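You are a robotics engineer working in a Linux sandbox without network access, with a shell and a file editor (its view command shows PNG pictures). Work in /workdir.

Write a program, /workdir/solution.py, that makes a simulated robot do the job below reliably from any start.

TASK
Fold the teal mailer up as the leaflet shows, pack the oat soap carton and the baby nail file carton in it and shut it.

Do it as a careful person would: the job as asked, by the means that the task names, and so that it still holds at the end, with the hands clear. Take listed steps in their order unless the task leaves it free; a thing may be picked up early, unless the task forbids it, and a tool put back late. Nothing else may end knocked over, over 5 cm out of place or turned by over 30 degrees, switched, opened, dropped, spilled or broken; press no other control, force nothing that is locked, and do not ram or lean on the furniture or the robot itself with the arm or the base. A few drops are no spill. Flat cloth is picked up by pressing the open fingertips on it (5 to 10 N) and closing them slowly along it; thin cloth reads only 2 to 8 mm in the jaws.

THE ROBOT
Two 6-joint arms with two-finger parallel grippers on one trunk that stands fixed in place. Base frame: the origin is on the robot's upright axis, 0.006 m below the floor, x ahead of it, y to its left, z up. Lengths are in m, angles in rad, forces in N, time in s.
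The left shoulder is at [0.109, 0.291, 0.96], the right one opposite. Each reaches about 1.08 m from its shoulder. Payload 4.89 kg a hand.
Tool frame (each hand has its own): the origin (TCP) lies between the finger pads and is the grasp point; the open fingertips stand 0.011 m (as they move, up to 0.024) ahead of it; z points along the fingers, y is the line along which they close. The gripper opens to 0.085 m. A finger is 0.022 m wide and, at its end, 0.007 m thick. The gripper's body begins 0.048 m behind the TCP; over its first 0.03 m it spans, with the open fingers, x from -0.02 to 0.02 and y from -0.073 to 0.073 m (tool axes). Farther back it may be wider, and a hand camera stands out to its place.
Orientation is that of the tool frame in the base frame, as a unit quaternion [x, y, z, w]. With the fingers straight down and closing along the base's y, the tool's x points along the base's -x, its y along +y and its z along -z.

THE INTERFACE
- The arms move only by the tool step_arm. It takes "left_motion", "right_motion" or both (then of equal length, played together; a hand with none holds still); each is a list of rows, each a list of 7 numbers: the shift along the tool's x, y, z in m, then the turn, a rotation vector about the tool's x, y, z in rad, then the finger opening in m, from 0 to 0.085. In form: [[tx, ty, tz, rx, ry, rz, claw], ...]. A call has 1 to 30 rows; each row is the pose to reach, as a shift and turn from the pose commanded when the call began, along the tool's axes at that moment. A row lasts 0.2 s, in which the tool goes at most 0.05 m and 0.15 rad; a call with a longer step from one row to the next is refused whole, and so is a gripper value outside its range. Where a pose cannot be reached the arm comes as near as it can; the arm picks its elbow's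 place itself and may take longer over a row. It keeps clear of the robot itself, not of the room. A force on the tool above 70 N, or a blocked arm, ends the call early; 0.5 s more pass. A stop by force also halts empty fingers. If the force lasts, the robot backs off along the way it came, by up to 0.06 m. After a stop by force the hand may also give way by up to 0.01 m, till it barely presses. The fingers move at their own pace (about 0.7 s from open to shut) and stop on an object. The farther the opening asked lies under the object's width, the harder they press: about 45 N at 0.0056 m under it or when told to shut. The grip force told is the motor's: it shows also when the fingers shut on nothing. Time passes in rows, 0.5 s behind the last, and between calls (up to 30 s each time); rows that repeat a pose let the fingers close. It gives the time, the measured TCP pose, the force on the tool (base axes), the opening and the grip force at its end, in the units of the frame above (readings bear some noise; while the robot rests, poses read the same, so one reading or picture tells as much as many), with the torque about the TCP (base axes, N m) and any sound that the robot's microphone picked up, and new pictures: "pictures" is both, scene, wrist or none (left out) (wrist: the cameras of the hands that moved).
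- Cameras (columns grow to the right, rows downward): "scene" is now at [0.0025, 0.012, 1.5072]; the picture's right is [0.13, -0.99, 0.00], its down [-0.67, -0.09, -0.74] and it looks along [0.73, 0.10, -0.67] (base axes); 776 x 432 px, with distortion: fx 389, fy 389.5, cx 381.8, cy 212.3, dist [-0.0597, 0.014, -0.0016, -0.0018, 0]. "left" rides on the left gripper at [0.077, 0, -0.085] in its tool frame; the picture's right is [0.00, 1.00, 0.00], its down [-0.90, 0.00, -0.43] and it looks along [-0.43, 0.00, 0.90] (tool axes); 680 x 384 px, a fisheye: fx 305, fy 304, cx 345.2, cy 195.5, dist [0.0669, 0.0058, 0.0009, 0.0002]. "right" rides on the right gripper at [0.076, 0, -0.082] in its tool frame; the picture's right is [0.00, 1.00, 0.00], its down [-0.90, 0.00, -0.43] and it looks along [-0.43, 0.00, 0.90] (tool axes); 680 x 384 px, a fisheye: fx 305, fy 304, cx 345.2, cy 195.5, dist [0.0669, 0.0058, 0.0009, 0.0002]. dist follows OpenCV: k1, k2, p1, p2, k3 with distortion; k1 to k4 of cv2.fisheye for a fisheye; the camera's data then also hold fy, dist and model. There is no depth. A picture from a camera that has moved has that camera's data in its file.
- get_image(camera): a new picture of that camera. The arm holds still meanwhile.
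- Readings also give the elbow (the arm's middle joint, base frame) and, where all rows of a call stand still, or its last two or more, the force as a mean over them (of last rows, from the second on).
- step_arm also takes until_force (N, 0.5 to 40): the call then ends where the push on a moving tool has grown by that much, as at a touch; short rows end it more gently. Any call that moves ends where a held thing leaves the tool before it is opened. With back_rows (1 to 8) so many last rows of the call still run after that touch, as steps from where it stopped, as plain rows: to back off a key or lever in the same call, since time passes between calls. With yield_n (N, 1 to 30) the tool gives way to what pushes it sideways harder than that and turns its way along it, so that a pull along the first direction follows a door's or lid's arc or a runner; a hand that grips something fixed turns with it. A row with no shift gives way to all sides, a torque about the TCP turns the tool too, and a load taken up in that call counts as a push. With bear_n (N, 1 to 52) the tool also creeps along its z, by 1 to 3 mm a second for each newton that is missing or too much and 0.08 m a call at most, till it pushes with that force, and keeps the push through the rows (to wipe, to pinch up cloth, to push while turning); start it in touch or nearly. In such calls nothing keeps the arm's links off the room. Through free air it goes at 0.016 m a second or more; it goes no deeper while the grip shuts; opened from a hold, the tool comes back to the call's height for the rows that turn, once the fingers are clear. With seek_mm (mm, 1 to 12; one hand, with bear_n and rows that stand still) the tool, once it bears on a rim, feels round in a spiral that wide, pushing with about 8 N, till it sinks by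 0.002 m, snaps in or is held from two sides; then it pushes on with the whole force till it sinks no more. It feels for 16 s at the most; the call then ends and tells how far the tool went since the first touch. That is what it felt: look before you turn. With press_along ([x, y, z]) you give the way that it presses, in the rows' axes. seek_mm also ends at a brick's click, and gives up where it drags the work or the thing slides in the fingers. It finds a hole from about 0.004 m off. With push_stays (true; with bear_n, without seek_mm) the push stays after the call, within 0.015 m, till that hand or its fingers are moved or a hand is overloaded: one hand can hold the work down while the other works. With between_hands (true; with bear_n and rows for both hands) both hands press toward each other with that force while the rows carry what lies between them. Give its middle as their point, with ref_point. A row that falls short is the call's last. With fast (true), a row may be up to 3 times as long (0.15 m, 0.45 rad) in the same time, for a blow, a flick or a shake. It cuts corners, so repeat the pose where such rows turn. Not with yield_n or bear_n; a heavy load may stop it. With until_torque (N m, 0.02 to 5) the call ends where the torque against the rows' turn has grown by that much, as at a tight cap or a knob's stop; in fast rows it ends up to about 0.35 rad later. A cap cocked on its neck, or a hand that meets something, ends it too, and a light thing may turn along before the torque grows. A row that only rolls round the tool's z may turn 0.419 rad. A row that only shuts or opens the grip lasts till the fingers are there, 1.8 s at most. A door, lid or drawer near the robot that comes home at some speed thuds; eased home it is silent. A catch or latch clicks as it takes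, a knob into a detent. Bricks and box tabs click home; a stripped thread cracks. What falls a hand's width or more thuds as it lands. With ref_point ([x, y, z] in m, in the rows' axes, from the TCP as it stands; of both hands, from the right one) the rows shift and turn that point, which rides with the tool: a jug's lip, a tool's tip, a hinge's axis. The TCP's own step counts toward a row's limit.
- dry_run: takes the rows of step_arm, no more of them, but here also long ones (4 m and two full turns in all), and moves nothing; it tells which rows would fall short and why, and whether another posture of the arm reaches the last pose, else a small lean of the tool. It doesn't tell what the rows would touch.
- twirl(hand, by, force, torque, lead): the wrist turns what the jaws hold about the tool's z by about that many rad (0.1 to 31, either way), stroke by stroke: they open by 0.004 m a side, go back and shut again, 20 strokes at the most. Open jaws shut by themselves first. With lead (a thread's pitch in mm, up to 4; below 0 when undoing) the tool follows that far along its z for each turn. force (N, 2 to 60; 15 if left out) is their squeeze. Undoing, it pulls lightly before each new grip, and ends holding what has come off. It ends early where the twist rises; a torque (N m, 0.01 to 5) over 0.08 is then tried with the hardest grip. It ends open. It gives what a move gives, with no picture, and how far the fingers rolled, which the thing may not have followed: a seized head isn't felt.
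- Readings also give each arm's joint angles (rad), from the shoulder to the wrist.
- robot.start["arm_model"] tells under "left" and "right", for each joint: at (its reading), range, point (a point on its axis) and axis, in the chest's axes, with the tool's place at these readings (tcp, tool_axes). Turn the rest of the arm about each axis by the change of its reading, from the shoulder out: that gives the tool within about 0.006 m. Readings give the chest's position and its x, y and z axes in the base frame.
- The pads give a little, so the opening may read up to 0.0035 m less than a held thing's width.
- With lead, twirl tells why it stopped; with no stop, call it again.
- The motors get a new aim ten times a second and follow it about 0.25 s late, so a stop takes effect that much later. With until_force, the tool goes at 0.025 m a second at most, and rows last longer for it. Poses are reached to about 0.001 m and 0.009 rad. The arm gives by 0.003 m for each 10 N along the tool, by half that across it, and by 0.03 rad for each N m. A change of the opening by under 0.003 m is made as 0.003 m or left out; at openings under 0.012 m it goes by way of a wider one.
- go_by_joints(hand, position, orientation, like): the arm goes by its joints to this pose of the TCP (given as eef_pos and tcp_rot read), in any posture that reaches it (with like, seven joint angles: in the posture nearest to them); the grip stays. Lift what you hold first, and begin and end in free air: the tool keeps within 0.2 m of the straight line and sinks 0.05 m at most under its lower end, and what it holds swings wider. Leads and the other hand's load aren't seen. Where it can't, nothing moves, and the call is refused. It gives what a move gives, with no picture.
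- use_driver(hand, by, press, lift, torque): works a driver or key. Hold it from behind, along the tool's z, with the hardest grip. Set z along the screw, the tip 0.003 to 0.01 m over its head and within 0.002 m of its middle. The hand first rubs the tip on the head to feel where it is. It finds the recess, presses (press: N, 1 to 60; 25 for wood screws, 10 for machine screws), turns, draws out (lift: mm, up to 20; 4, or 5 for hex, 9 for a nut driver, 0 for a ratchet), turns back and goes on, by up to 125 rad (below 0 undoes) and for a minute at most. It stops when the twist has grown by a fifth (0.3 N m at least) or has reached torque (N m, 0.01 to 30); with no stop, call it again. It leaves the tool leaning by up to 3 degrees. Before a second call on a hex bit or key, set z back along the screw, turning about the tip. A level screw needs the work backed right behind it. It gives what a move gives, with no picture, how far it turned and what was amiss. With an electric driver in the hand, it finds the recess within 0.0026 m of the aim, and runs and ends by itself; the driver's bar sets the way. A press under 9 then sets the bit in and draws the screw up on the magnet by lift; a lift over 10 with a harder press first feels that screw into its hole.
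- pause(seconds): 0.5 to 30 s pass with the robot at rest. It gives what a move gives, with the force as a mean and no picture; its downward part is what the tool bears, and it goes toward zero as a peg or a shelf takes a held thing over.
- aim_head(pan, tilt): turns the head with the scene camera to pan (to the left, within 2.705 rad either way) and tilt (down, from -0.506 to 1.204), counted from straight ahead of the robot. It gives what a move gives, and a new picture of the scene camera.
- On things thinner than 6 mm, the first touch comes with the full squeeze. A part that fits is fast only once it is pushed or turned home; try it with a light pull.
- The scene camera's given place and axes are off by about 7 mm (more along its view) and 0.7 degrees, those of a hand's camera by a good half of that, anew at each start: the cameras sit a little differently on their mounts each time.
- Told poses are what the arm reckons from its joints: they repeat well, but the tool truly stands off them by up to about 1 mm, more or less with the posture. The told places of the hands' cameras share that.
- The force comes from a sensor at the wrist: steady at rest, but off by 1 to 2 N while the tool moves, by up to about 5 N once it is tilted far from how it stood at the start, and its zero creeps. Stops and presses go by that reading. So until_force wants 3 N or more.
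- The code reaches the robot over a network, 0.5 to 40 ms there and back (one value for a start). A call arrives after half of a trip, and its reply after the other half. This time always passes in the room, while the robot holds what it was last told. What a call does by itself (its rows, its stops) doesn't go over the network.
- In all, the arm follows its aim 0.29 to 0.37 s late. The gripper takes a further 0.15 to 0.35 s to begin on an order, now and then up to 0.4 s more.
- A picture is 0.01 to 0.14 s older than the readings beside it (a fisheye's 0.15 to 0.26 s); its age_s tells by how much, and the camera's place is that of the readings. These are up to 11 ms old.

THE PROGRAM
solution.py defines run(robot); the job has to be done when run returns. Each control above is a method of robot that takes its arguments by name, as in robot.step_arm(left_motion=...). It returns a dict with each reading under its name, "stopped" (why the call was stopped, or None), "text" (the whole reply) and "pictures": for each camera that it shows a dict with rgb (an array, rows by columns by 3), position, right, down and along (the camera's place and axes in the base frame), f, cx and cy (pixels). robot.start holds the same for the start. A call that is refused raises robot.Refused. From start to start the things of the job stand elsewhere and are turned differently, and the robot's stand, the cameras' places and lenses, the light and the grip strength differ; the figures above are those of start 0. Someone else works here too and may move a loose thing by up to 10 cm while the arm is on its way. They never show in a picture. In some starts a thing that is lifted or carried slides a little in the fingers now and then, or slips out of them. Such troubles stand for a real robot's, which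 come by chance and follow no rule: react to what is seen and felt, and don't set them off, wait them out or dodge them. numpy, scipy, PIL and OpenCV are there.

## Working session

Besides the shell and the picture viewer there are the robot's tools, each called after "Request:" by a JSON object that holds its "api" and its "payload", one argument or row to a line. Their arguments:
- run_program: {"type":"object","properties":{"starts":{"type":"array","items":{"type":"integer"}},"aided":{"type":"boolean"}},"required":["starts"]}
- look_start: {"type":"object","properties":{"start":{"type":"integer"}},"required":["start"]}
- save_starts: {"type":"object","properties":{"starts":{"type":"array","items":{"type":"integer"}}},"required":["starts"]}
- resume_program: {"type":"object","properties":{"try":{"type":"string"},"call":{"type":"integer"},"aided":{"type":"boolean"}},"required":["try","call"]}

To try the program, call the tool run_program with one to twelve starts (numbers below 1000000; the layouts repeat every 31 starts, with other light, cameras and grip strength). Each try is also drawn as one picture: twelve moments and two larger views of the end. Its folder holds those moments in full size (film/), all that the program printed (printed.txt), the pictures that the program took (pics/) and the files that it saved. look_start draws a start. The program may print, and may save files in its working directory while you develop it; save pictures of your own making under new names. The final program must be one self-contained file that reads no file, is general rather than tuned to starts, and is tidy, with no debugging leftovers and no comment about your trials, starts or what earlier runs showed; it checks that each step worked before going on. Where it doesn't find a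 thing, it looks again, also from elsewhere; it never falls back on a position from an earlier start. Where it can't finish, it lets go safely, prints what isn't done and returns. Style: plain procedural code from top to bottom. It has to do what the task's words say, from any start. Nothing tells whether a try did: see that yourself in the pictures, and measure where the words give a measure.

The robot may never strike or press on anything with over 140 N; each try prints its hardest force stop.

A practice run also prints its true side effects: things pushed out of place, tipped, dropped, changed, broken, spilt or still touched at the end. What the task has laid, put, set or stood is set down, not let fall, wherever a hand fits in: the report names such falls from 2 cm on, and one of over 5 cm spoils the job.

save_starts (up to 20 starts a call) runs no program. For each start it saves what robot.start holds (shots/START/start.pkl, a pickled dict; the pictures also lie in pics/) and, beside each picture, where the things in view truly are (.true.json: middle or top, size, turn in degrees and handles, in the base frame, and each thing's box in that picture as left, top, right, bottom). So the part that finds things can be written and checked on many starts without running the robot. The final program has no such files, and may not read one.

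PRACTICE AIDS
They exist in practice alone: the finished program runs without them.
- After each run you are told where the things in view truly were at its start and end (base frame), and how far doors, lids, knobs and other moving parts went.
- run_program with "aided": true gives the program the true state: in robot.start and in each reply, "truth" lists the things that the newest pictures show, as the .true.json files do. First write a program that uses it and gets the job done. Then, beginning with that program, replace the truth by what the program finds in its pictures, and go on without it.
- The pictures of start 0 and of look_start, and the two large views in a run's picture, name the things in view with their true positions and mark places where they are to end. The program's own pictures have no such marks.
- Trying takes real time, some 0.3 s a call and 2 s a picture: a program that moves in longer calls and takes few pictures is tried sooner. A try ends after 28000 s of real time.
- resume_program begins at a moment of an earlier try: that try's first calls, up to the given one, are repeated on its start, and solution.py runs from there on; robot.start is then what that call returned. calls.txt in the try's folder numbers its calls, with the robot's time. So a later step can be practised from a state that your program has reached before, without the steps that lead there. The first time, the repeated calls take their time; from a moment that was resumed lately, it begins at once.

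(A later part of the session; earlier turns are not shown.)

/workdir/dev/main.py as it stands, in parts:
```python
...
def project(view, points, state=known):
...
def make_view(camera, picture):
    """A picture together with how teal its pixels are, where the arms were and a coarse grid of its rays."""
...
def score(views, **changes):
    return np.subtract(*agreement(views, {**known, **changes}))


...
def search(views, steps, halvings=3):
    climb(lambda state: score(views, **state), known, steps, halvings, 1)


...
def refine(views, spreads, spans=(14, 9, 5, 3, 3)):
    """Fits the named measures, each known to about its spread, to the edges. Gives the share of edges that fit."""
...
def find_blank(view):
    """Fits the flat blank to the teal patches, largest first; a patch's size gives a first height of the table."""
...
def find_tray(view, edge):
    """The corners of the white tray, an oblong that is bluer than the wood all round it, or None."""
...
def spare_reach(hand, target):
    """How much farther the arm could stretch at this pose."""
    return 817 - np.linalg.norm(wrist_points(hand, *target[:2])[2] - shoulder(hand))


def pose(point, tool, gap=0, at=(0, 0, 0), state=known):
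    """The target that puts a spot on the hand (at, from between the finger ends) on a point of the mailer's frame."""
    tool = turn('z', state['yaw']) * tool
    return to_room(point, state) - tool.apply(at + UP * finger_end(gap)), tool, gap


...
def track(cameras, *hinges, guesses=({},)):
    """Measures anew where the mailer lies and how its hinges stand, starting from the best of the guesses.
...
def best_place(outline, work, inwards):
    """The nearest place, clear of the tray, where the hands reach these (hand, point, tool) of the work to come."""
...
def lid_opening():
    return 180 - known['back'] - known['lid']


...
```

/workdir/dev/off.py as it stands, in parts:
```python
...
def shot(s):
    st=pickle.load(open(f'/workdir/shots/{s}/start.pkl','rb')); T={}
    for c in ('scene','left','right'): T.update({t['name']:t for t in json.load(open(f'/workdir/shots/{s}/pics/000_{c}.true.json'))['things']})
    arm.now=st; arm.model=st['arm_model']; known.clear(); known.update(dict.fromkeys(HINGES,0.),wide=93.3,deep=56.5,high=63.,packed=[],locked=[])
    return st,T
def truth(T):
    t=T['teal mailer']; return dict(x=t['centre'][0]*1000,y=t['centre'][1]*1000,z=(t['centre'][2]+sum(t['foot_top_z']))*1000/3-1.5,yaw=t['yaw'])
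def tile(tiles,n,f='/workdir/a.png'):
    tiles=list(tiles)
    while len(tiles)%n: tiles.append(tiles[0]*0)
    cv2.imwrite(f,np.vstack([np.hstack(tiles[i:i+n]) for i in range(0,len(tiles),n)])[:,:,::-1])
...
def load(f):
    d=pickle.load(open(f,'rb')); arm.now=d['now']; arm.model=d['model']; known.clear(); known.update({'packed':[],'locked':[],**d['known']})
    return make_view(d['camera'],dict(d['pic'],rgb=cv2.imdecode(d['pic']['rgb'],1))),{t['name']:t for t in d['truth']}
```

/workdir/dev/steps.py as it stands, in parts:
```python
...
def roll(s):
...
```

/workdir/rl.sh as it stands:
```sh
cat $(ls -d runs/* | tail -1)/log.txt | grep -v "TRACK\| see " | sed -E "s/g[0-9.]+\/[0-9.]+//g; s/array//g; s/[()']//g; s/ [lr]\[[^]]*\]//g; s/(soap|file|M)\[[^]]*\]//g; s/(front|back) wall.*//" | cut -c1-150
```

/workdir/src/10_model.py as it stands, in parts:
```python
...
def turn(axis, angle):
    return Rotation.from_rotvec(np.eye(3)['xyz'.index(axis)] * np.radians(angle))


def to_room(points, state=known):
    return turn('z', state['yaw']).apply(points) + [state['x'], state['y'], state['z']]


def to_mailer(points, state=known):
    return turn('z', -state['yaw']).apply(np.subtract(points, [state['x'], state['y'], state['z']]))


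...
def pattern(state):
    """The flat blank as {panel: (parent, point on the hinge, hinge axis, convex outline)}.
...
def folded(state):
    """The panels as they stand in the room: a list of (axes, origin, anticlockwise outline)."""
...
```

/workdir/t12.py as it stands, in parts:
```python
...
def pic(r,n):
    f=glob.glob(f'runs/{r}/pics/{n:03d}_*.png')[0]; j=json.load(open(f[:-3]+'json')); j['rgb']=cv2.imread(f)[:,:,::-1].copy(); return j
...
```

Request:
{"api": "resume_program", "payload": {
  "try": "079_start202",
  "call": 325,
  "aided": true
}}

```text
start 202: the program ran to its end; ended at 660 s after 37 calls; force stops 0; side effects: gift box right dust is still touched; gift box left dust is still touched; picture: runs/082_start202/film.png
truly, at the start (base frame, m): teal mailer middle [0.673, 0.286, 0.746], turned -51.0 degrees; oat soap carton middle [0.878, -0.061, 0.759], turned 145.0 degrees; teal mailer inside top [0.676, 0.288, 0.748], turned -51.0 degrees; baby nail file carton middle [0.8, -0.006, 0.758], turned 145.0 degrees; teal mailer left back ear middle [0.668, 0.43, 0.746], turned to 0.0 degrees (shut 90.0, open 0.0); teal mailer left inner wall middle [0.55, 0.436, 0.746], turned to -0.0 degrees (shut 90.0, open 0.0); teal mailer left wall top middle [0.572, 0.41, 0.746], turned to -0.0 degrees (shut 90.0, open 0.0); teal mailer left outer wall middle [0.594, 0.383, 0.746], turned to 0.0 degrees (shut 90.0, open 0.0); teal mailer left lid wing middle [0.742, 0.478, 0.746], turned to 0.0 degrees (shut 90.0, open 0.0); gift tray middle [0.839, -0.034, 0.75], turned 145.0 degrees; teal mailer back wall middle [0.741, 0.342, 0.746], turned to -0.0 degrees (shut 90.0, open 0.0); teal mailer left front ear middle [0.533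, 0.32, 0.746], turned to -0.0 degrees (shut 90.0, open 0.0); teal mailer lid middle [0.808, 0.396, 0.746], turned to -0.0 degrees (shut 90.0, open 0.0); teal mailer right front ear middle [0.679, 0.142, 0.746], turned to -0.0 degrees (shut 90.0, open 0.0); teal mailer tuck flap middle [0.872, 0.449, 0.746], turned to -0.0 degrees (shut 90.0, open 0.0); teal mailer front wall middle [0.605, 0.23, 0.746], turned to -0.0 degrees (shut 90.0, open 0.0)
truly, at the end (base frame, m): teal mailer middle [0.668, 0.286, 0.746], turned -73.0 degrees; oat soap carton middle [0.687, 0.257, 0.758], turned 107.0 degrees; teal mailer inside top [0.672, 0.287, 0.748], turned -73.0 degrees; baby nail file carton middle [0.657, 0.321, 0.757], turned 108.0 degrees; teal mailer left lid wing middle [0.647, 0.363, 0.837], turned to 94.0 degrees (shut 90.0, open 0.0); teal mailer right lid wing middle [0.694, 0.209, 0.837], turned to 94.0 degrees (shut 90.0, open 0.0); teal mailer left wall top middle [0.642, 0.372, 0.81], turned to 79.3 degrees (shut 90.0, open 0.0); teal mailer right wall top middle [0.695, 0.199, 0.809], turned to 92.0 degrees (shut 90.0, open 0.0); teal mailer right front ear middle [0.665, 0.19, 0.777], turned to 89.5 degrees (shut 90.0, open 0.0); teal mailer right inner wall middle [0.694, 0.203, 0.778], turned to 87.4 degrees (shut 90.0, open 0.0); teal mailer right outer wall middle [0.696, 0.196, 0.778], turned to 89.6 degrees (shut 90.0, open 0.0); teal mailer left outer wall middle [0.641, 0.375, 0.778], turned to 89.7 degrees (shut 90.0, open 0.0); teal mailer lid middle [0.688, 0.292, 0.852], turned to 38.6 degrees (shut 90.0, open 0.0); teal mailer tuck flap middle [0.628, 0.273, 0.892], turned to 54.2 degrees (shut 90.0, open 0.0); teal mailer front wall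 middle [0.614, 0.269, 0.778], turned to 89.5 degrees (shut 90.0, open 0.0); teal mailer back wall middle [0.722, 0.302, 0.778], turned to 91.1 degrees (shut 90.0, open 0.0)
truly, parts that move: teal mailer left back ear turns from 90 (shut) to 0 (open) degrees: 0 at the start, 0 to 89.5 on the way, 89.5 at the end; teal mailer left inner wall turns from 90 (shut) to 0 (open) degrees: -0 at the start, -0 to 99.9 on the way, 99.9 at the end; teal mailer left wall top turns from 90 (shut) to 0 (open) degrees: -0 at the start, -0 to 79.5 on the way, 79.3 at the end; teal mailer left outer wall turns from 90 (shut) to 0 (open) degrees: 0 at the start, 0 to 89.7 on the way, 89.7 at the end; teal mailer left lid wing turns from 90 (shut) to 0 (open) degrees: 0 at the start, 0 to 94.2 on the way, 94 at the end; teal mailer back wall turns from 90 (shut) to 0 (open) degrees: -0 at the start, -0 to 91.2 on the way, 91.1 at the end; teal mailer left front ear turns from 90 (shut) to 0 (open) degrees: -0 at the start, -0 to 89.5 on the way, 89.5 at the end; teal mailer lid turns from 90 (shut) to 0 (open) degrees: -0 at the start, -37.3 to 39.2 on the way, 38.6 at the end
```

```bash
cd /workdir && sh rl.sh | tail -34
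```

```text
REL [611. 271. 747.] 0 baby, [-35.9, 5.7] oat , [33.6, 10.6] 
350 swing_lid:14 F[-0.4 -0.2 6. ]  F[-1.8 -0.1 4.4]    lw=94 rw=94 lid=-11
REL [612. 268. 746.] 0 baby, [-37.1, 5.1] oat , [32.6, 10.9] 
REL [612. 268. 746.] 0 baby, [-37.1, 5.1] oat , [32.6, 10.9] 
352 swing_lid:14 F[1.3 -0.6 5.6]  F[0. 0.5 3.3]  lid=10
REL [612. 268. 746.] 0 baby, [-36.2, 4.8] oat , [32.6, 10.9] 
REL [612. 268. 746.] 0 baby, [-36.2, 4.8] oat , [32.6, 10.9] 
354 swing_lid:14 F[1.9 1.8 6.8]  F[-0. -0.9 -0.1]     lid=38
REL [668. 285. 746.] 0 baby, [-37.4, 4.1] oat , [33.2, 12.9] 
355 flaps:20 F[0.7 0.4 3.2]  F[-0.1 -0.2 -2.6]    
BY -12 0.5
REL [657. 282. 746.] 0 baby, [-36.5, 3.8] oat , [33.2, 12.9] 
356 flaps:20 F[0.2 -1.4 4.4]  F[0.1 -0.6 -3.8]    
BY 12 0.5
REL [668. 285. 746.] 0 baby, [-37.1, 1.9] oat , [32.6, 10.9] 
357 flaps:20 F[0.9 2.2 5. ]  F[0.3 -0.6 -3.5]    
BY -24 3
REL [646. 279. 746.] 0 baby, [-36.4, 0.7] oat , [33.3, 9.7] 
358 flaps:20 F[-0.9 -1. 5.2]  F[2. -0.7 -3.1]    
BY 24 3
REL [668. 285. 746.] 0 baby, [-38. , 2.2] oat , [31.7, 11.2] 
359 flaps:20 F[-0.7 1.3 2.7]  F[2.1 -0.8 -3.1]    
BY -24 24.1
REL [646. 278. 746.] 0 baby, [-37.4, 1. ] oat , [32.3, 10. ] 
360 flaps:20 F[0. -1.3 4.8]  F[0.8 -0.4 -3.4]    
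BY 24 24.1
REL [668. 285. 746.] 0 baby, [-37.4, 1. ] oat , [32.3, 10. ] 
361 flaps:20 F[-0.1 0.8 2.7]  F[1.5 -0.5 -3.5]    
BY -24 8
REL [646. 279. 747.] 0 baby, [-36.7, -0.3] oat , [33. , 8.7] 
362 flaps:20 F[0.7 -1.7 4.9]  F[0.4 -0.9 -3.2]    
BY 24 8
REL [668. 286. 746.] 0 baby, [-36.7, -0.3] oat , [33.3, 9.7] 
== END @362 t=660 real=224
```

```bash
cd /workdir && cat > t14.py <<'E'
import sys,glob,pickle,re,numpy as np,cv2
sys.path.insert(0,'dev'); import main as m
np.set_printoptions(precision=0,suppress=True,linewidth=200)
for d in sorted(sum([glob.glob(f'runs/{a}*') for a in sys.argv[1:]],[])):
    S=sorted(glob.glob(d+'/s[0-9]*.pkl'))
    if len(S)<2: continue
    k=pickle.load(open(S[1],'rb'))[1]; ke=pickle.load(open(S[-1],'rb'))[1]
    for f in sorted(glob.glob(d+'/v*.pkl')):
        T={t['name']:t for t in pickle.load(open(f,'rb'))['truth']}
        if 'gift tray' in T: break
    t=T['gift tray']; true=cv2.boxPoints((tuple(np.array(t['centre'][:2])*1000),tuple(np.array(t['size'][:2])*1000),t['yaw']))
    P=m.to_room([[249,y,0] for y in (-12,0,12)],k)
    cl=lambda poly:-max(cv2.pointPolygonTest(poly,p[:2].tolist(),True) for p in P)
    e=m.turn('z',-k['yaw']).apply([*(k['tray'].mean(0)-true.mean(0)),0])[:2]; ang=np.degrees(np.arctan2(*(k['tray'][2]-k['tray'][1])[::-1]))
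    print(d[5:],int(d.split('start')[1])%31,'err',e,'ang %.0f'%((ang-t['yaw']+90)%180-90),np.array(t['size'][:2])*1000,'clear est %.0f true %.0f'%(cl(k['tray']),cl(true)),'| end opening %.1f'%(180-ke['back']-ke['lid']))
E
python3 t14.py 070 071 073 074 079
```

```text
070_start101 8 err [1. 5.] ang -1 [236. 121.] clear est 145 true 154 | end opening -1.4
070_start103 10 err [1. 3.] ang 0 [237. 137.] clear est 45 true 46 | end opening 54.0
070_start106 13 err [-0.  6.] ang -1 [207. 130.] clear est 80 true 80 | end opening -1.3
070_start111 18 err [-1.  2.] ang 2 [221. 123.] clear est 23 true 27 | end opening -0.7
070_start120 27 err [-1.  6.] ang 1 [211. 129.] clear est 117 true 120 | end opening 0.1
070_start121 28 err [-2.  5.] ang 2 [214. 133.] clear est 98 true 96 | end opening -0.2
070_start122 29 err [-2.  2.] ang -2 [207. 134.] clear est 116 true 121 | end opening 54.0
070_start123 30 err [-1.  4.] ang -0 [209. 139.] clear est 36 true 36 | end opening 0.5
070_start124 0 err [-5.  6.] ang 0 [229. 134.] clear est 76 true 61 | end opening 122.7
070_start129 5 err [3. 6.] ang 1 [213. 141.] clear est 28 true 22 | end opening 0.1
071_start103 10 err [1. 3.] ang 0 [237. 137.] clear est 44 true 45 | end opening -0.6
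071_start122 29 err [-2.  2.] ang -2 [207. 134.] clear est 117 true 121 | end opening -1.2
071_start124 0 err [-5.  6.] ang 0 [229. 134.] clear est 75 true 60 | end opening 54.0
071_start131 7 err [-3.  1.] ang 1 [217. 124.] clear est 84 true 96 | end opening -1.5
071_start132 8 err [1. 5.] ang -1 [236. 121.] clear est 147 true 156 | end opening -0.4
071_start137 13 err [ 3. 10.] ang -1 [207. 130.] clear est 87 true 83 | end opening 153.2
071_start151 27 err [3. 5.] ang 1 [211. 129.] clear est 115 true 118 | end opening -1.7
071_start152 28 err [-2.  5.] ang 2 [214. 133.] clear est 97 true 95 | end opening -0.8
071_start3 3 err [1. 5.] ang -1 [231. 140.] clear est 37 true 25 | end opening -0.7
071_start6 6 err [-1.  4.] ang 0 [214. 129.] clear est 71 true 81 | end opening -0.7
073_start122 29 err [-2.  2.] ang -2 [207. 134.] clear est 116 true 121 | end opening -0.5
073_start124 0 err [-5.  6.] ang 0 [229. 134.] clear est 77 true 62 | end opening -0.4
073_start137 13 err [-1. 10.] ang -1 [207. 130.] clear est 86 true 83 | end opening -1.3
073_start154 30 err [-1.  4.] ang -0 [209. 139.] clear est 34 true 34 | end opening 1.1Traceback (most recent call last):
  File "/workdir/t14.py", line 11, in <module>
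    t=T['gift tray']; true=cv2.boxPoints((tuple(np.array(t['centre'][:2])*1000),tuple(np.array(t['size'][:2])*1000),t['yaw']))
      ~^^^^^^^^^^^^^
KeyError: 'gift tray'
```

```bash
cd /workdir && cat lay.py t12.py; cat dev/off.py; ls shots | tr '\n' ' '; ls runs/078_start210/pics/*.png | head -16 | xargs -n1 basename | tr '\n' ' '
```

```text
from dev.off import *
S=pickle.load(open('dev/survey.pkl','rb'))
def placed(s):
    st,T=shot(s); k,e,tray,_=S[s]; tr=truth(T); d=np.array([tr['x']-k['x'],tr['y']-k['y']])
    known.update(tr); known['edge']=(e[0]+d,e[1]); t=T.get('gift tray')
    known['tray']=np.float32(tray+d) if t is None else cv2.boxPoints((tuple(np.array(t['centre'][:2])*1000),(215,145),t['yaw']))
    w,dd,h=93.3,56.5,63
    outline = [[*p, 0] for panel in pattern(known).values() for p in panel[3]]+[[w + 2 * h + 30, y, 0] for y in (-25, 0, 25)]
    work = [(LEFT, [-w, 2 * dd + h + 10, 30], turn('y', -8) * DOWN), (LEFT, [-45, 18, 100], DOWN), (RIGHT, [w, 0, 100], DOWN)]
    known.update(best_place(outline,work,[dd+38])); return T
def sing(hand,t):
    o,mid,i=wrist_points(hand,*t[:2]); return np.degrees(np.arccos(abs(unit(mid-i)@t[1].apply(UP))))
def boxed():
    known['locked']=[h for h in HINGES[4:] if 'wing' not in h]; known.update(dict.fromkeys(known['locked'],90),front=88,back=88,lid=-25); known['left wing']=30
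def true_carton(T,n):
    t=T[n]; return dict(x=t['centre'][0]*1000,y=t['centre'][1]*1000,z=known['z']+3,yaw=t['yaw'],wide=t['size'][0]*1000,long=t['size'][1]*1000,high=t['size'][2]*1000)
def joints(hand,t):
    o,mid,i=wrist_points(hand,*t[:2]); n=unit(mid-i)*SIDE[hand]; f=np.cross(n,UP); e=i-shoulder(hand); D=np.linalg.norm(e)
    q2=np.arctan2(e@f,e[2])-np.arccos(np.clip((425**2+D*D-392**2)/(2*425*D),-1,1)); q3=np.pi-np.arccos(np.clip((425**2+392**2-D*D)/(2*425*392),-1,1))
    a=o-mid; return np.array([q2,q3,q2+q3+np.arctan2(a[2],a@f)])
from lay import *
import json
def pic(r,n):
    f=glob.glob(f'runs/{r}/pics/{n:03d}_*.png')[0]; j=json.load(open(f[:-3]+'json')); j['rgb']=cv2.imread(f)[:,:,::-1].copy(); return j
if __name__=='__main__':
    st,T=shot(24); print(T['gift tray']); print({k:v for k,v in pic('078_start210',14).items() if k!='rgb'})
import sys,json,pickle,os,time; sys.path.insert(0,'/workdir/dev')
import numpy as np, cv2, main as m
from main import *
np.set_printoptions(precision=1,suppress=True,linewidth=200)
ALL=sorted(map(int,os.listdir('/workdir/shots')))
def shot(s):
    st=pickle.load(open(f'/workdir/shots/{s}/start.pkl','rb')); T={}
    for c in ('scene','left','right'): T.update({t['name']:t for t in json.load(open(f'/workdir/shots/{s}/pics/000_{c}.true.json'))['things']})
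    arm.now=st; arm.model=st['arm_model']; known.clear(); known.update(dict.fromkeys(HINGES,0.),wide=93.3,deep=56.5,high=63.,packed=[],locked=[])
    return st,T
def truth(T):
    t=T['teal mailer']; return dict(x=t['centre'][0]*1000,y=t['centre'][1]*1000,z=(t['centre'][2]+sum(t['foot_top_z']))*1000/3-1.5,yaw=t['yaw'])
def tile(tiles,n,f='/workdir/a.png'):
    tiles=list(tiles)
    while len(tiles)%n: tiles.append(tiles[0]*0)
    cv2.imwrite(f,np.vstack([np.hstack(tiles[i:i+n]) for i in range(0,len(tiles),n)])[:,:,::-1])
import glob
def load(f):
    d=pickle.load(open(f,'rb')); arm.now=d['now']; arm.model=d['model']; known.clear(); known.update({'packed':[],'locked':[],**d['known']})
    return make_view(d['camera'],dict(d['pic'],rgb=cv2.imdecode(d['pic']['rgb'],1))),{t['name']:t for t in d['truth']}
0 1 10 1007 11 110 12 124 13 14 141 15 155 16 17 18 19 2 20 2018 21 22 23 24 25 26 27 28 29 3 30 31 4 44 5 50030 59 6 7 777777 8 9 90 000_left.png 000_right.png 000_scene.png 002_scene.png 005_left.png 006_right.png 014_scene.png 017_left.png 018_right.png 020_left.png 021_right.png 024_left.png 025_right.png 027_left.png 028_right.png 033_left.png 
```

```bash
cd /workdir && sed -i "s/    t=T\['gift tray'\]; true/    if 'gift tray' not in T: continue\n    t=T['gift tray']; true/" t14.py && python3 t14.py 073_start1[5-9] 074 079 | cut -c1-110; cat > t15.py <<'E'
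from lay import *
for s in range(31):
    out=[]
    for extra in (30,40,48):
        st,T=shot(s); k,e,tray,_=S[s]; tr=truth(T); d=np.array([tr['x']-k['x'],tr['y']-k['y']])
        known.update(tr); known['edge']=(e[0]+d,e[1]); t=T.get('gift tray')
        known['tray']=np.float32(tray+d) if t is None else cv2.boxPoints((tuple(np.array(t['centre'][:2])*1000),(215,145),t['yaw']))
        true=known['tray'] if t is None else cv2.boxPoints((tuple(np.array(t['centre'][:2])*1000),tuple(np.array(t['size'][:2])*1000),t['yaw']))
        w,dd,h=93.3,56.5,63
        outline = [[*p, 0] for panel in pattern(known).values() for p in panel[3]]+[[w + 2 * h + extra, y, 0] for y in (-25, 0, 25)]
        work = [(LEFT, [-w, 2 * dd + h + 10, 30], turn('y', -8) * DOWN), (LEFT, [-45, 18, 100], DOWN), (RIGHT, [w, 0, 100], DOWN)]
        known.update(best_place(outline,work,[dd+38]))
        cl=-max(cv2.pointPolygonTest(true,p[:2].tolist(),True) for p in to_room([[249,y,0] for y in (-12,0,12)]))
        out.append(f"y{known['y']:.0f} yaw{known['yaw']:.0f} cl{cl:.0f} sp{[round(spare_reach(hd,pose(p,tl))) for hd,p,tl in work]}")
    if len(set(out))>1: print(s,' | '.join(out))
E
python3 t15.py
```

```text
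073_start154 30 err [-1.  4.] ang -0 [209. 139.] clear est 34 true 34 | end opening 1.1
073_start159 4 err [-0.  7.] ang -1 [210. 139.] clear est 46 true 45 | end opening 1.0
073_start160 5 err [1. 3.] ang 1 [213. 141.] clear est 24 true 22 | end opening 180.0
073_start164 9 err [3. 1.] ang -1 [229. 129.] clear est 79 true 83 | end opening -0.7
073_start166 11 err [1. 4.] ang 2 [215. 140.] clear est 145 true 145 | end opening -1.0
073_start172 17 err [0. 2.] ang 0 [212. 131.] clear est 91 true 97 | end opening -0.2
074_start157 2 err [2. 7.] ang 3 [211. 133.] clear est 145 true 147 | end opening 0.1
074_start160 5 err [1. 3.] ang 1 [213. 141.] clear est 26 true 24 | end opening -1.2
074_start164 9 err [-5.  5.] ang -1 [229. 129.] clear est 71 true 82 | end opening -0.9
074_start175 20 err [-0.  2.] ang 1 [213. 134.] clear est 29 true 30 | end opening 0.2
074_start180 25 err [ 4. 10.] ang -1 [222. 133.] clear est 35 true 38 | end opening -0.7
074_start186 0 err [-5.  6.] ang 0 [229. 134.] clear est 75 true 60 | end opening -1.1
074_start190 4 err [-0.  7.] ang -1 [210. 139.] clear est 49 true 48 | end opening -0.9
074_start194 8 err [6. 8.] ang -1 [236. 121.] clear est 152 true 155 | end opening 1.4
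079_start202 16 err [ 5. 10.] ang -0 [219. 130.] clear est 74 true 62 | end opening -1.5
079_start210 24 err [-0.  4.] ang 1 [217. 135.] clear est 34 true 31 | end opening 0.2
3 y154 yaw-80 cl24 sp[103, 213, 87] | y154 yaw-84 cl35 sp[91, 210, 93] | y164 yaw-84 cl43 sp[94, 215, 88]
5 y295 yaw-80 cl30 sp[246, 373, 90] | y295 yaw-84 cl41 sp[235, 369, 94] | y295 yaw-84 cl41 sp[235, 369, 94]
12 y9 yaw-96 cl24 sp[31, 154, 198] | y19 yaw-96 cl32 sp[32, 157, 192] | y19 yaw-96 cl32 sp[32, 157, 192]
20 y35 yaw-100 cl30 sp[90, 218, 243] | y35 yaw-100 cl30 sp[90, 218, 243] | y44 yaw-100 cl40 sp[91, 221, 236]
21 y159 yaw-86 cl29 sp[96, 219, 101] | y169 yaw-86 cl39 sp[97, 222, 95] | y169 yaw-86 cl39 sp[97, 222, 95]
24 y62 yaw-94 cl29 sp[126, 247, 233] | y72 yaw-94 cl34 sp[129, 251, 226] | y82 yaw-94 cl40 sp[131, 255, 220]
25 y152 yaw-84 cl36 sp[186, 300, 172] | y152 yaw-84 cl36 sp[186, 300, 172] | y162 yaw-84 cl46 sp[189, 305, 166]
26 y145 yaw-82 cl20 sp[91, 205, 92] | y145 yaw-82 cl20 sp[91, 205, 92] | y155 yaw-82 cl29 sp[93, 210, 88]
30 y358 yaw-84 cl33 sp[142, 292, -8] | y368 yaw-84 cl39 sp[144, 295, -14] | y378 yaw-84 cl47 sp[145, 297, -19]
```

```bash
cd /workdir && cat > t16.py <<'E'
from t12 import *
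d='runs/079_start210'; S1=sorted(glob.glob(d+'/s[0-9]*.pkl'))[1]; n,k,aim,model,now=pickle.load(open(S1,'rb'))
arm.now=now; arm.model=model; known.clear(); known.update(k); print(k['x'],k['y'],k['yaw'],k['tray'].mean(0))
for f in sorted(glob.glob('runs/078_start210/pics/*_scene.png'))[:26]:
    n=int(f.split('/')[-1][:3]); j=json.load(open(f[:-3]+'json')); j['rgb']=cv2.imread(f)[:,:,::-1].copy()
    v=make_view('scene',j); t=find_tray(v,k['edge'])
    base={h:known[h] for h in HINGES}
    if n in (2,14): 
        known.update(k); find_blank(v); print('blank',known['x'],known['y'],known['yaw']); known.update(k)
    print(n,None if t is None else (t.mean(0),np.degrees(np.arctan2(*(t[2]-t[1])[::-1])).round()))
E
python3 t16.py
```

```text
623.0702826730135 62.098328652870876 -94.64555107201105 [ 706. -304.]
0 (array([ 706., -304.], dtype=float32), np.float32(145.0))
blank 664.3743105692058 49.31081168961818 -56.20996743276927
2 (array([ 706., -304.], dtype=float32), np.float32(145.0))
blank 624.9192972038965 61.15887863484949 -94.22356611397946
14 (array([ 706., -304.], dtype=float32), np.float32(145.0))
34 (array([ 574., -428.], dtype=float32), np.float32(95.0))
49 (array([ 574., -428.], dtype=float32), np.float32(95.0))
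57 (array([742., 696.], dtype=float32), np.float32(155.0))
62 (array([726., 644.], dtype=float32), np.float32(155.0))
66 (array([690., 416.], dtype=float32), np.float32(115.0))
71 (array([1062.,  308.], dtype=float32), np.float32(65.0))
84 (array([ 702., -308.], dtype=float32), np.float32(145.0))
92 (array([ 702., -308.], dtype=float32), np.float32(145.0))
98 (array([ 706., -308.], dtype=float32), np.float32(140.0))
106 (array([ 942., -356.], dtype=float32), np.float32(120.0))
114 (array([ 942., -356.], dtype=float32), np.float32(120.0))
126 (array([ 554., -496.], dtype=float32), np.float32(85.0))
132 (array([ 554., -496.], dtype=float32), np.float32(85.0))
140 (array([ 554., -496.], dtype=float32), np.float32(85.0))
155 (array([ 554., -496.], dtype=float32), np.float32(85.0))
161 (array([ 554., -496.], dtype=float32), np.float32(85.0))
208 (array([ 706., -304.], dtype=float32), np.float32(145.0))
215 (array([ 706., -304.], dtype=float32), np.float32(145.0))
227 (array([ 702., -308.], dtype=float32), np.float32(140.0))
233 (array([ 706., -288.], dtype=float32), np.float32(140.0))
239 (array([ 702., -252.], dtype=float32), np.float32(145.0))
271 (array([ 694., -220.], dtype=float32), np.float32(145.0))
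301 (array([ 682., -240.], dtype=float32), np.float32(120.0))
```

```bash
cd /workdir && ls runs/078_start210/pics/*.png | xargs -n1 basename | tr '\n' ' ' | sed 's/.png//g' | cut -c300-1100; python3 - <<'E'
from PIL import Image,ImageDraw
ns=[14,132,208,215,227,239]
c=Image.new('RGB',(1380,3*330))
for i,n in enumerate(ns):
    a=Image.open(f'/workdir/runs/078_start210/pics/{n:03d}_scene.png').crop((170,130,630,350)).resize((690,330),Image.BICUBIC); d=ImageDraw.Draw(a); d.text((5,5),str(n),fill='red')
    for x in range(0,690,115): d.line((x,300,x,330),fill='red')
    c.paste(a,(690*(i%2),330*(i//2)))
c.save('/workdir/a.png')
E
```

```text
85_left 086_right 091_right 092_scene 098_scene 099_left 100_right 106_scene 107_left 108_right 114_scene 115_left 116_right 125_left 126_scene 132_scene 133_left 134_right 140_scene 141_left 142_right 154_left 155_scene 160_left 161_scene 208_scene 209_left 210_right 214_right 215_scene 226_right 227_scene 232_right 233_scene 238_right 239_scene 271_scene 272_left 273_right 275_right 277_right 279_right 281_right 283_right 285_right 300_left 301_scene 302_right 307_right 310_right 312_right 314_right 316_right 333_left 334_scene 335_right 340_right 343_scene 344_left 345_right 347_left 348_scene 352_right 353_scene 359_left 360_scene 362_left 363_scene 370_left 371_scene 376_right 377_scene 378_left 397_scene 398_left 399_right 
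```

View /workdir/a.png

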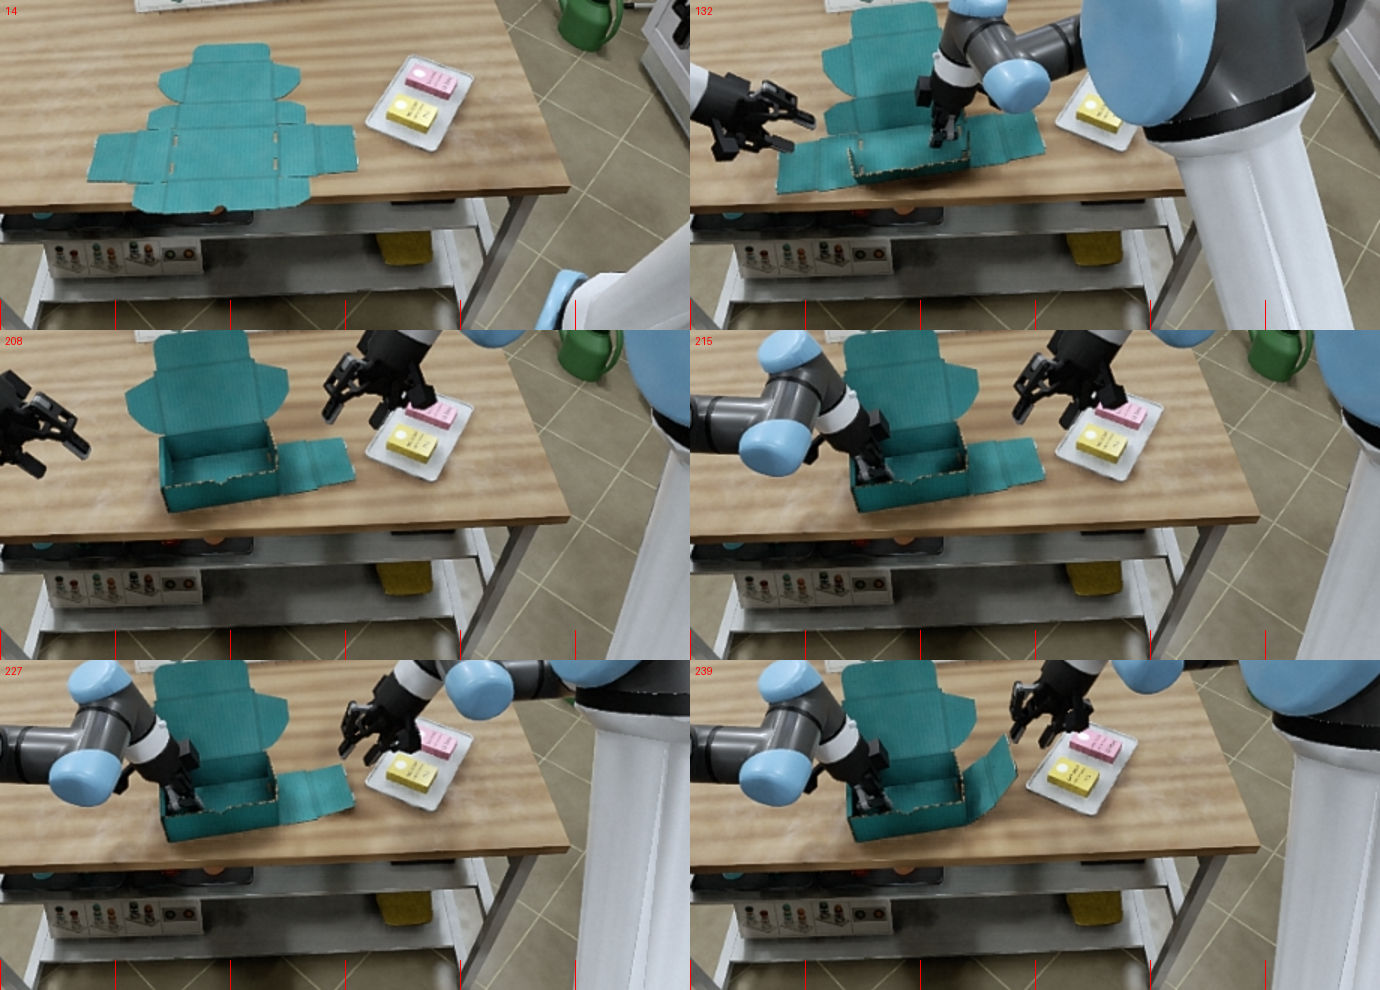

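```bash
cd /workdir && cat > t17.py <<'E'
import sys,glob,pickle,re,numpy as np,cv2
sys.path.insert(0,'dev'); import main as m
np.set_printoptions(precision=0,suppress=True,linewidth=200)
o=[]
for d in sorted(sum([glob.glob(f'runs/{a}*') for a in sys.argv[1:]],[])):
    S=sorted(glob.glob(d+'/s[0-9]*.pkl'))
    L=open(d+'/log.txt').read(); q=re.search(r'(\d+) set_flap_ajar:\d+ r\[',L)
    if not q: continue
    k=pickle.load(open(S[1],'rb'))[1]; k2=pickle.load(open([f for f in sorted(glob.glob(d+'/v*.pkl')) if int(f[-7:-4])>int(q[1])][0],'rb'))['known']
    o.append(f"{d.split('start')[1]}:{m.to_mailer(m.to_room([240,0,0],k2),k)[:2]-[240,0]}")
print(' '.join(o))
E
python3 t17.py 073 074 079; python3 - <<'E'
s=open('/workdir/t15.py').read()
s=s.replace("for extra in (30,40,48):","for extra,ys in ((30,(-25,0,25)),(40,(-40,-20,0,20,40,60)),(48,(-40,-20,0,20,40,60))):").replace("for y in (-25, 0, 25)]","for y in ys]").replace("for y in (-12,0,12)","for y in range(-30,51,10)")
open('/workdir/t15.py','w').write(s)
E
python3 t15.py
```

```text
122:[-9. 19.] 124:[-5. 27.] 137:[-8. 36.] 154:[-7. 16.] 159:[-4. 10.] 164:[-4.  8.] 166:[-2. 25.] 172:[-9. 23.] 157:[-4.  5.] 160:[-12. -25.] 164:[-4.  5.] 175:[-2. 17.] 180:[-5. 10.] 186:[-5.  5.] 190:[-6. 17.] 194:[-4.  9.] 202:[-3. 14.] 210:[-9. 36.]
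3 y154 yaw-80 cl0 sp[103, 213, 87] | y183 yaw-88 cl42 sp[88, 220, 85] | y183 yaw-88 cl42 sp[88, 220, 85]
4 y253 yaw-85 cl30 sp[176, 311, 92] | y253 yaw-85 cl30 sp[176, 311, 92] | y263 yaw-89 cl47 sp[167, 311, 90]
5 y295 yaw-80 cl7 sp[246, 373, 90] | y315 yaw-84 cl32 sp[239, 377, 83] | y324 yaw-84 cl40 sp[241, 380, 77]
10 y229 yaw-88 cl10 sp[66, 205, 36] | y259 yaw-80 cl16 sp[94, 222, 10] | y269 yaw-84 cl23 sp[85, 222, 11]
12 y9 yaw-96 cl20 sp[31, 154, 198] | y19 yaw-96 cl30 sp[32, 157, 192] | y28 yaw-96 cl40 sp[33, 159, 185]
18 y238 yaw-86 cl6 sp[154, 289, 90] | y258 yaw-90 cl30 sp[147, 292, 83] | y268 yaw-90 cl39 sp[149, 295, 77]
19 y180 yaw-78 cl21 sp[180, 286, 123] | y200 yaw-78 cl37 sp[186, 296, 113] | y200 yaw-78 cl37 sp[186, 296, 113]
20 y35 yaw-100 cl28 sp[90, 218, 243] | y35 yaw-100 cl28 sp[90, 218, 243] | y44 yaw-100 cl38 sp[91, 221, 236]
21 y159 yaw-86 cl29 sp[96, 219, 101] | y169 yaw-86 cl39 sp[97, 222, 95] | y169 yaw-86 cl39 sp[97, 222, 95]
24 y62 yaw-94 cl-3 sp[126, 247, 233] | y102 yaw-94 cl36 sp[134, 262, 207] | y102 yaw-94 cl36 sp[134, 262, 207]
25 y152 yaw-84 cl36 sp[186, 300, 172] | y152 yaw-84 cl36 sp[186, 300, 172] | y162 yaw-84 cl46 sp[189, 305, 166]
26 y145 yaw-82 cl11 sp[91, 205, 92] | y155 yaw-82 cl21 sp[93, 210, 88] | y165 yaw-82 cl31 sp[96, 214, 83]
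30 y358 yaw-84 cl5 sp[142, 292, -8] | y397 yaw-84 cl37 sp[147, 302, -31] | y407 yaw-84 cl45 sp[148, 304, -37]
```

```bash
cd /workdir && cat > t18.py <<'E'
from t12 import *
def check(views):
    m.take_views=lambda *c: views
    guesses = [{'lid': 180 - known['back'] - opening, 'tuck': tuck, 'left wing': wings, 'right wing': wings}
               for opening, wings in zip(range(0, 91, 10), [90] * 7 + [75, 55, 55]) for tuck in (90, 65, 40)]
    k0=dict(known)
    m.track(CAMERAS,'lid',guesses=guesses)
    print('opening %.1f'%lid_opening(),{h:round(known[h]) for h in ('back','lid','tuck','front')},to_mailer([known[c] for c in 'xyz'],k0),[(o,int(score(views,lid=180-known['back']-o))) for o in (-4,-2,0,2,4,6,8,10,12)])
vs=[load(f'runs/079_start202/v{n}.pkl')[0] for n in (378,379,380)]; check(vs)
load('runs/079_start202/v378.pkl'); vs=[make_view(c,pic('078_start202',n)) for c,n in zip(CAMERAS,(416,417,418))]; check(vs)
ims=[]
for v in vs[1:]:
    im=cv2.resize(v['rgb'],None,fx=2,fy=2)
    for axes,origin,outline in folded(known):
        P=np.concatenate([np.linspace(a,b,8) for a,b in zip(outline,np.roll(outline,-1,0))])@axes.T[:2]+origin
        cv2.polylines(im,[np.int32(project(v,P)*2)],True,(255,0,0),1)
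    ims.append(im[:560,200:1000] if v['camera']=='left' else im[:560,360:1160])
tile(ims,2)
E
python3 t18.py
```

```text
opening -1.5 {'back': 92, 'lid': 90, 'tuck': 86, 'front': 89} [1.2 0.1 0. ] [(-4, 699), (-2, 698), (0, 692), (2, 681), (4, 672), (6, 667), (8, 671), (10, 653), (12, 658)]
opening 6.5 {'back': 92, 'lid': 82, 'tuck': 88, 'front': 90} [-2.4 -0.9  0. ] [(-4, 694), (-2, 694), (0, 690), (2, 693), (4, 684), (6, 691), (8, 691), (10, 685), (12, 670)]
```

View /workdir/a.png

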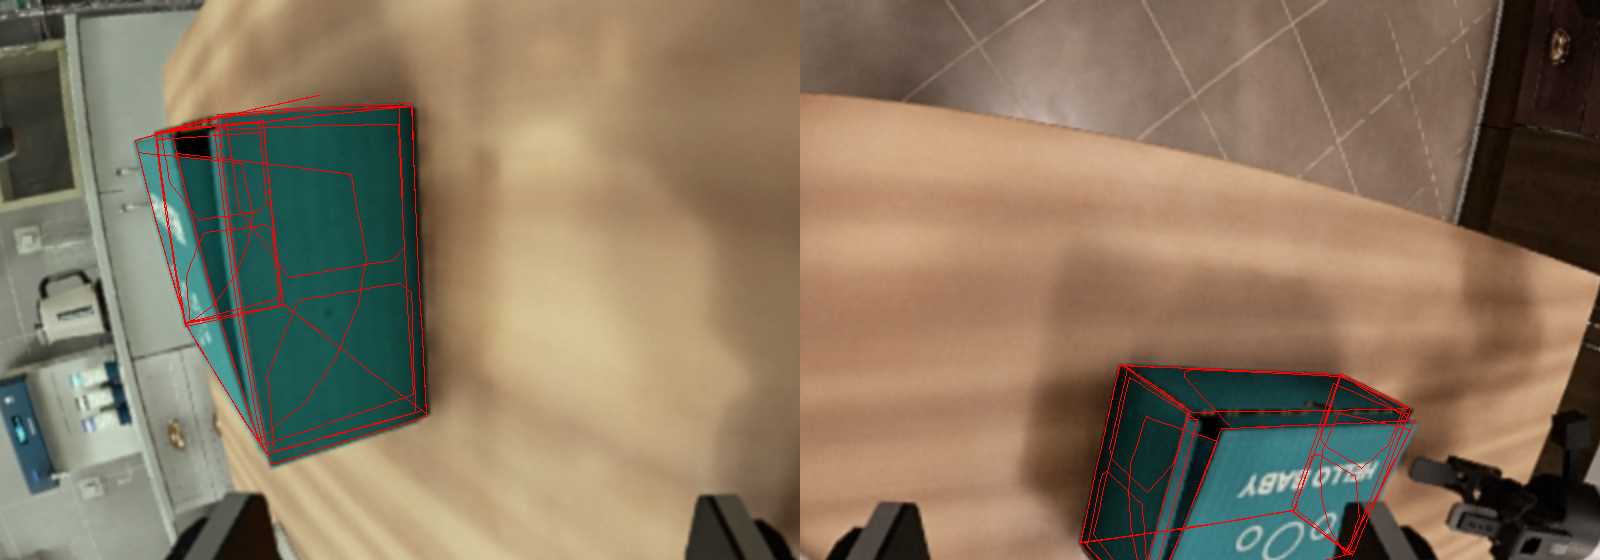

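```bash
cd /workdir && cat > t19.py <<'E'
from t12 import *
def check(views):
    m.take_views=lambda *c: views
    guesses = [{'lid': 180 - known['back'] - opening, 'tuck': tuck, 'left wing': wings, 'right wing': wings}
               for opening, wings in zip(range(0, 91, 10), [90] * 7 + [75, 55, 55]) for tuck in (90, 65, 40)]
    m.track(CAMERAS,'lid',guesses=guesses); k0=dict(known); out=[]
    for o in (-6,-3,0,3,6,9):
        known.update(k0,lid=180-k0['back']-o,tuck=90)
        refine(views,dict({h:6 for h in HINGES if known[h] and h not in known['locked']},lid=15,x=10,y=10,yaw=5)); out.append(round(lid_opening(),1))
    print(round(180-k0['back']-k0['lid'],1),np.array(out))
load('runs/079_start202/v378.pkl'); check([make_view(c,pic('078_start202',n)) for c,n in zip(CAMERAS,(416,417,418))])
for d in sorted(glob.glob('runs/07[49]_*')):
    check([load(f)[0] for f in sorted(glob.glob(d+'/v*.pkl'))[-3:]])
E
python3 t19.py; grep -h "shut_lid" runs/07[349]_*/log.txt | grep -o "l\[[^]]*\] F\[[^]]*\]" | tr '\n' ' '
```

```text
6.5 [1.9 6.5 6.5 6.5 6.5 6.5]
0.1 [ 0.4 -0.6  0.3  0.5  0.1  0.5]
-1.2 [-1.  -1.  -1.  -1.  -1.3 -1.3]
-0.9 [-0.7 -0.7 -0.7 -0.7 -0.7 -0.7]
0.2 [0.2 0.2 0.2 0.1 0.2 0.2]
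-0.7 [-0.7 -0.6 -0.7 -0.7 -0.6 -0.7]
-1.1 [-1.1 -1.2 -1.1 -1.  -1.1 -1.1]
-0.9 [-0.9 -0.9 -0.9 -0.9 -1.  -1. ]
1.4 [1.3 1.4 1.4 1.3 1.3 1.3]
-1.5 [-1.4 -1.4 -1.4 -1.4 -1.4 -1.5]
0.2 [-0.9 -0.8 -0.9  0.2  0.3  0.3]
l[10.6 -50.9 68. ] F[2.1 1.7 8.4] l[10.7 -50.4 67.2] F[0.1 1.8 7.7] l[9.7 -50.5 68.3] F[0.4 2.1 10. ] l[10.5 -50. 67.1] F[0.1 1.6 8.9] l[10.2 -49.6 67.4] F[-0.1 0.6 9.4] l[10.6 -49.1 67.3] F[0.8 1.5 9.9] l[9.5 -50.8 66.4] F[0.5 -0.3 6.6] l[9.6 -48.9 66.6] F[0.1 1. 8.9] l[9.9 -50.4 67.3] F[-0.9 0.8 6.9] l[9.9 -50.2 67.8] F[-0.2 1.1 9.1] l[10.6 -50.3 67. ] F[0.4 0.7 7.3] l[10.9 -49.7 67.6] F[-0.8 2. 8.5] l[9.4 -50.3 67.4] F[-0.3 1.2 8. ] l[10.3 -51.2 66.2] F[1.7 -0.5 5.2] l[10.6 -49.5 66.2] F[2.1 1.5 8. ] l[9.5 -50.1 67.9] F[-0.4 1.3 10.5] l[10.1 -50.7 66.4] F[0. -0.5 6.1] l[9.9 -50.9 67.4] F[-0.2 0.5 9. ] 
```

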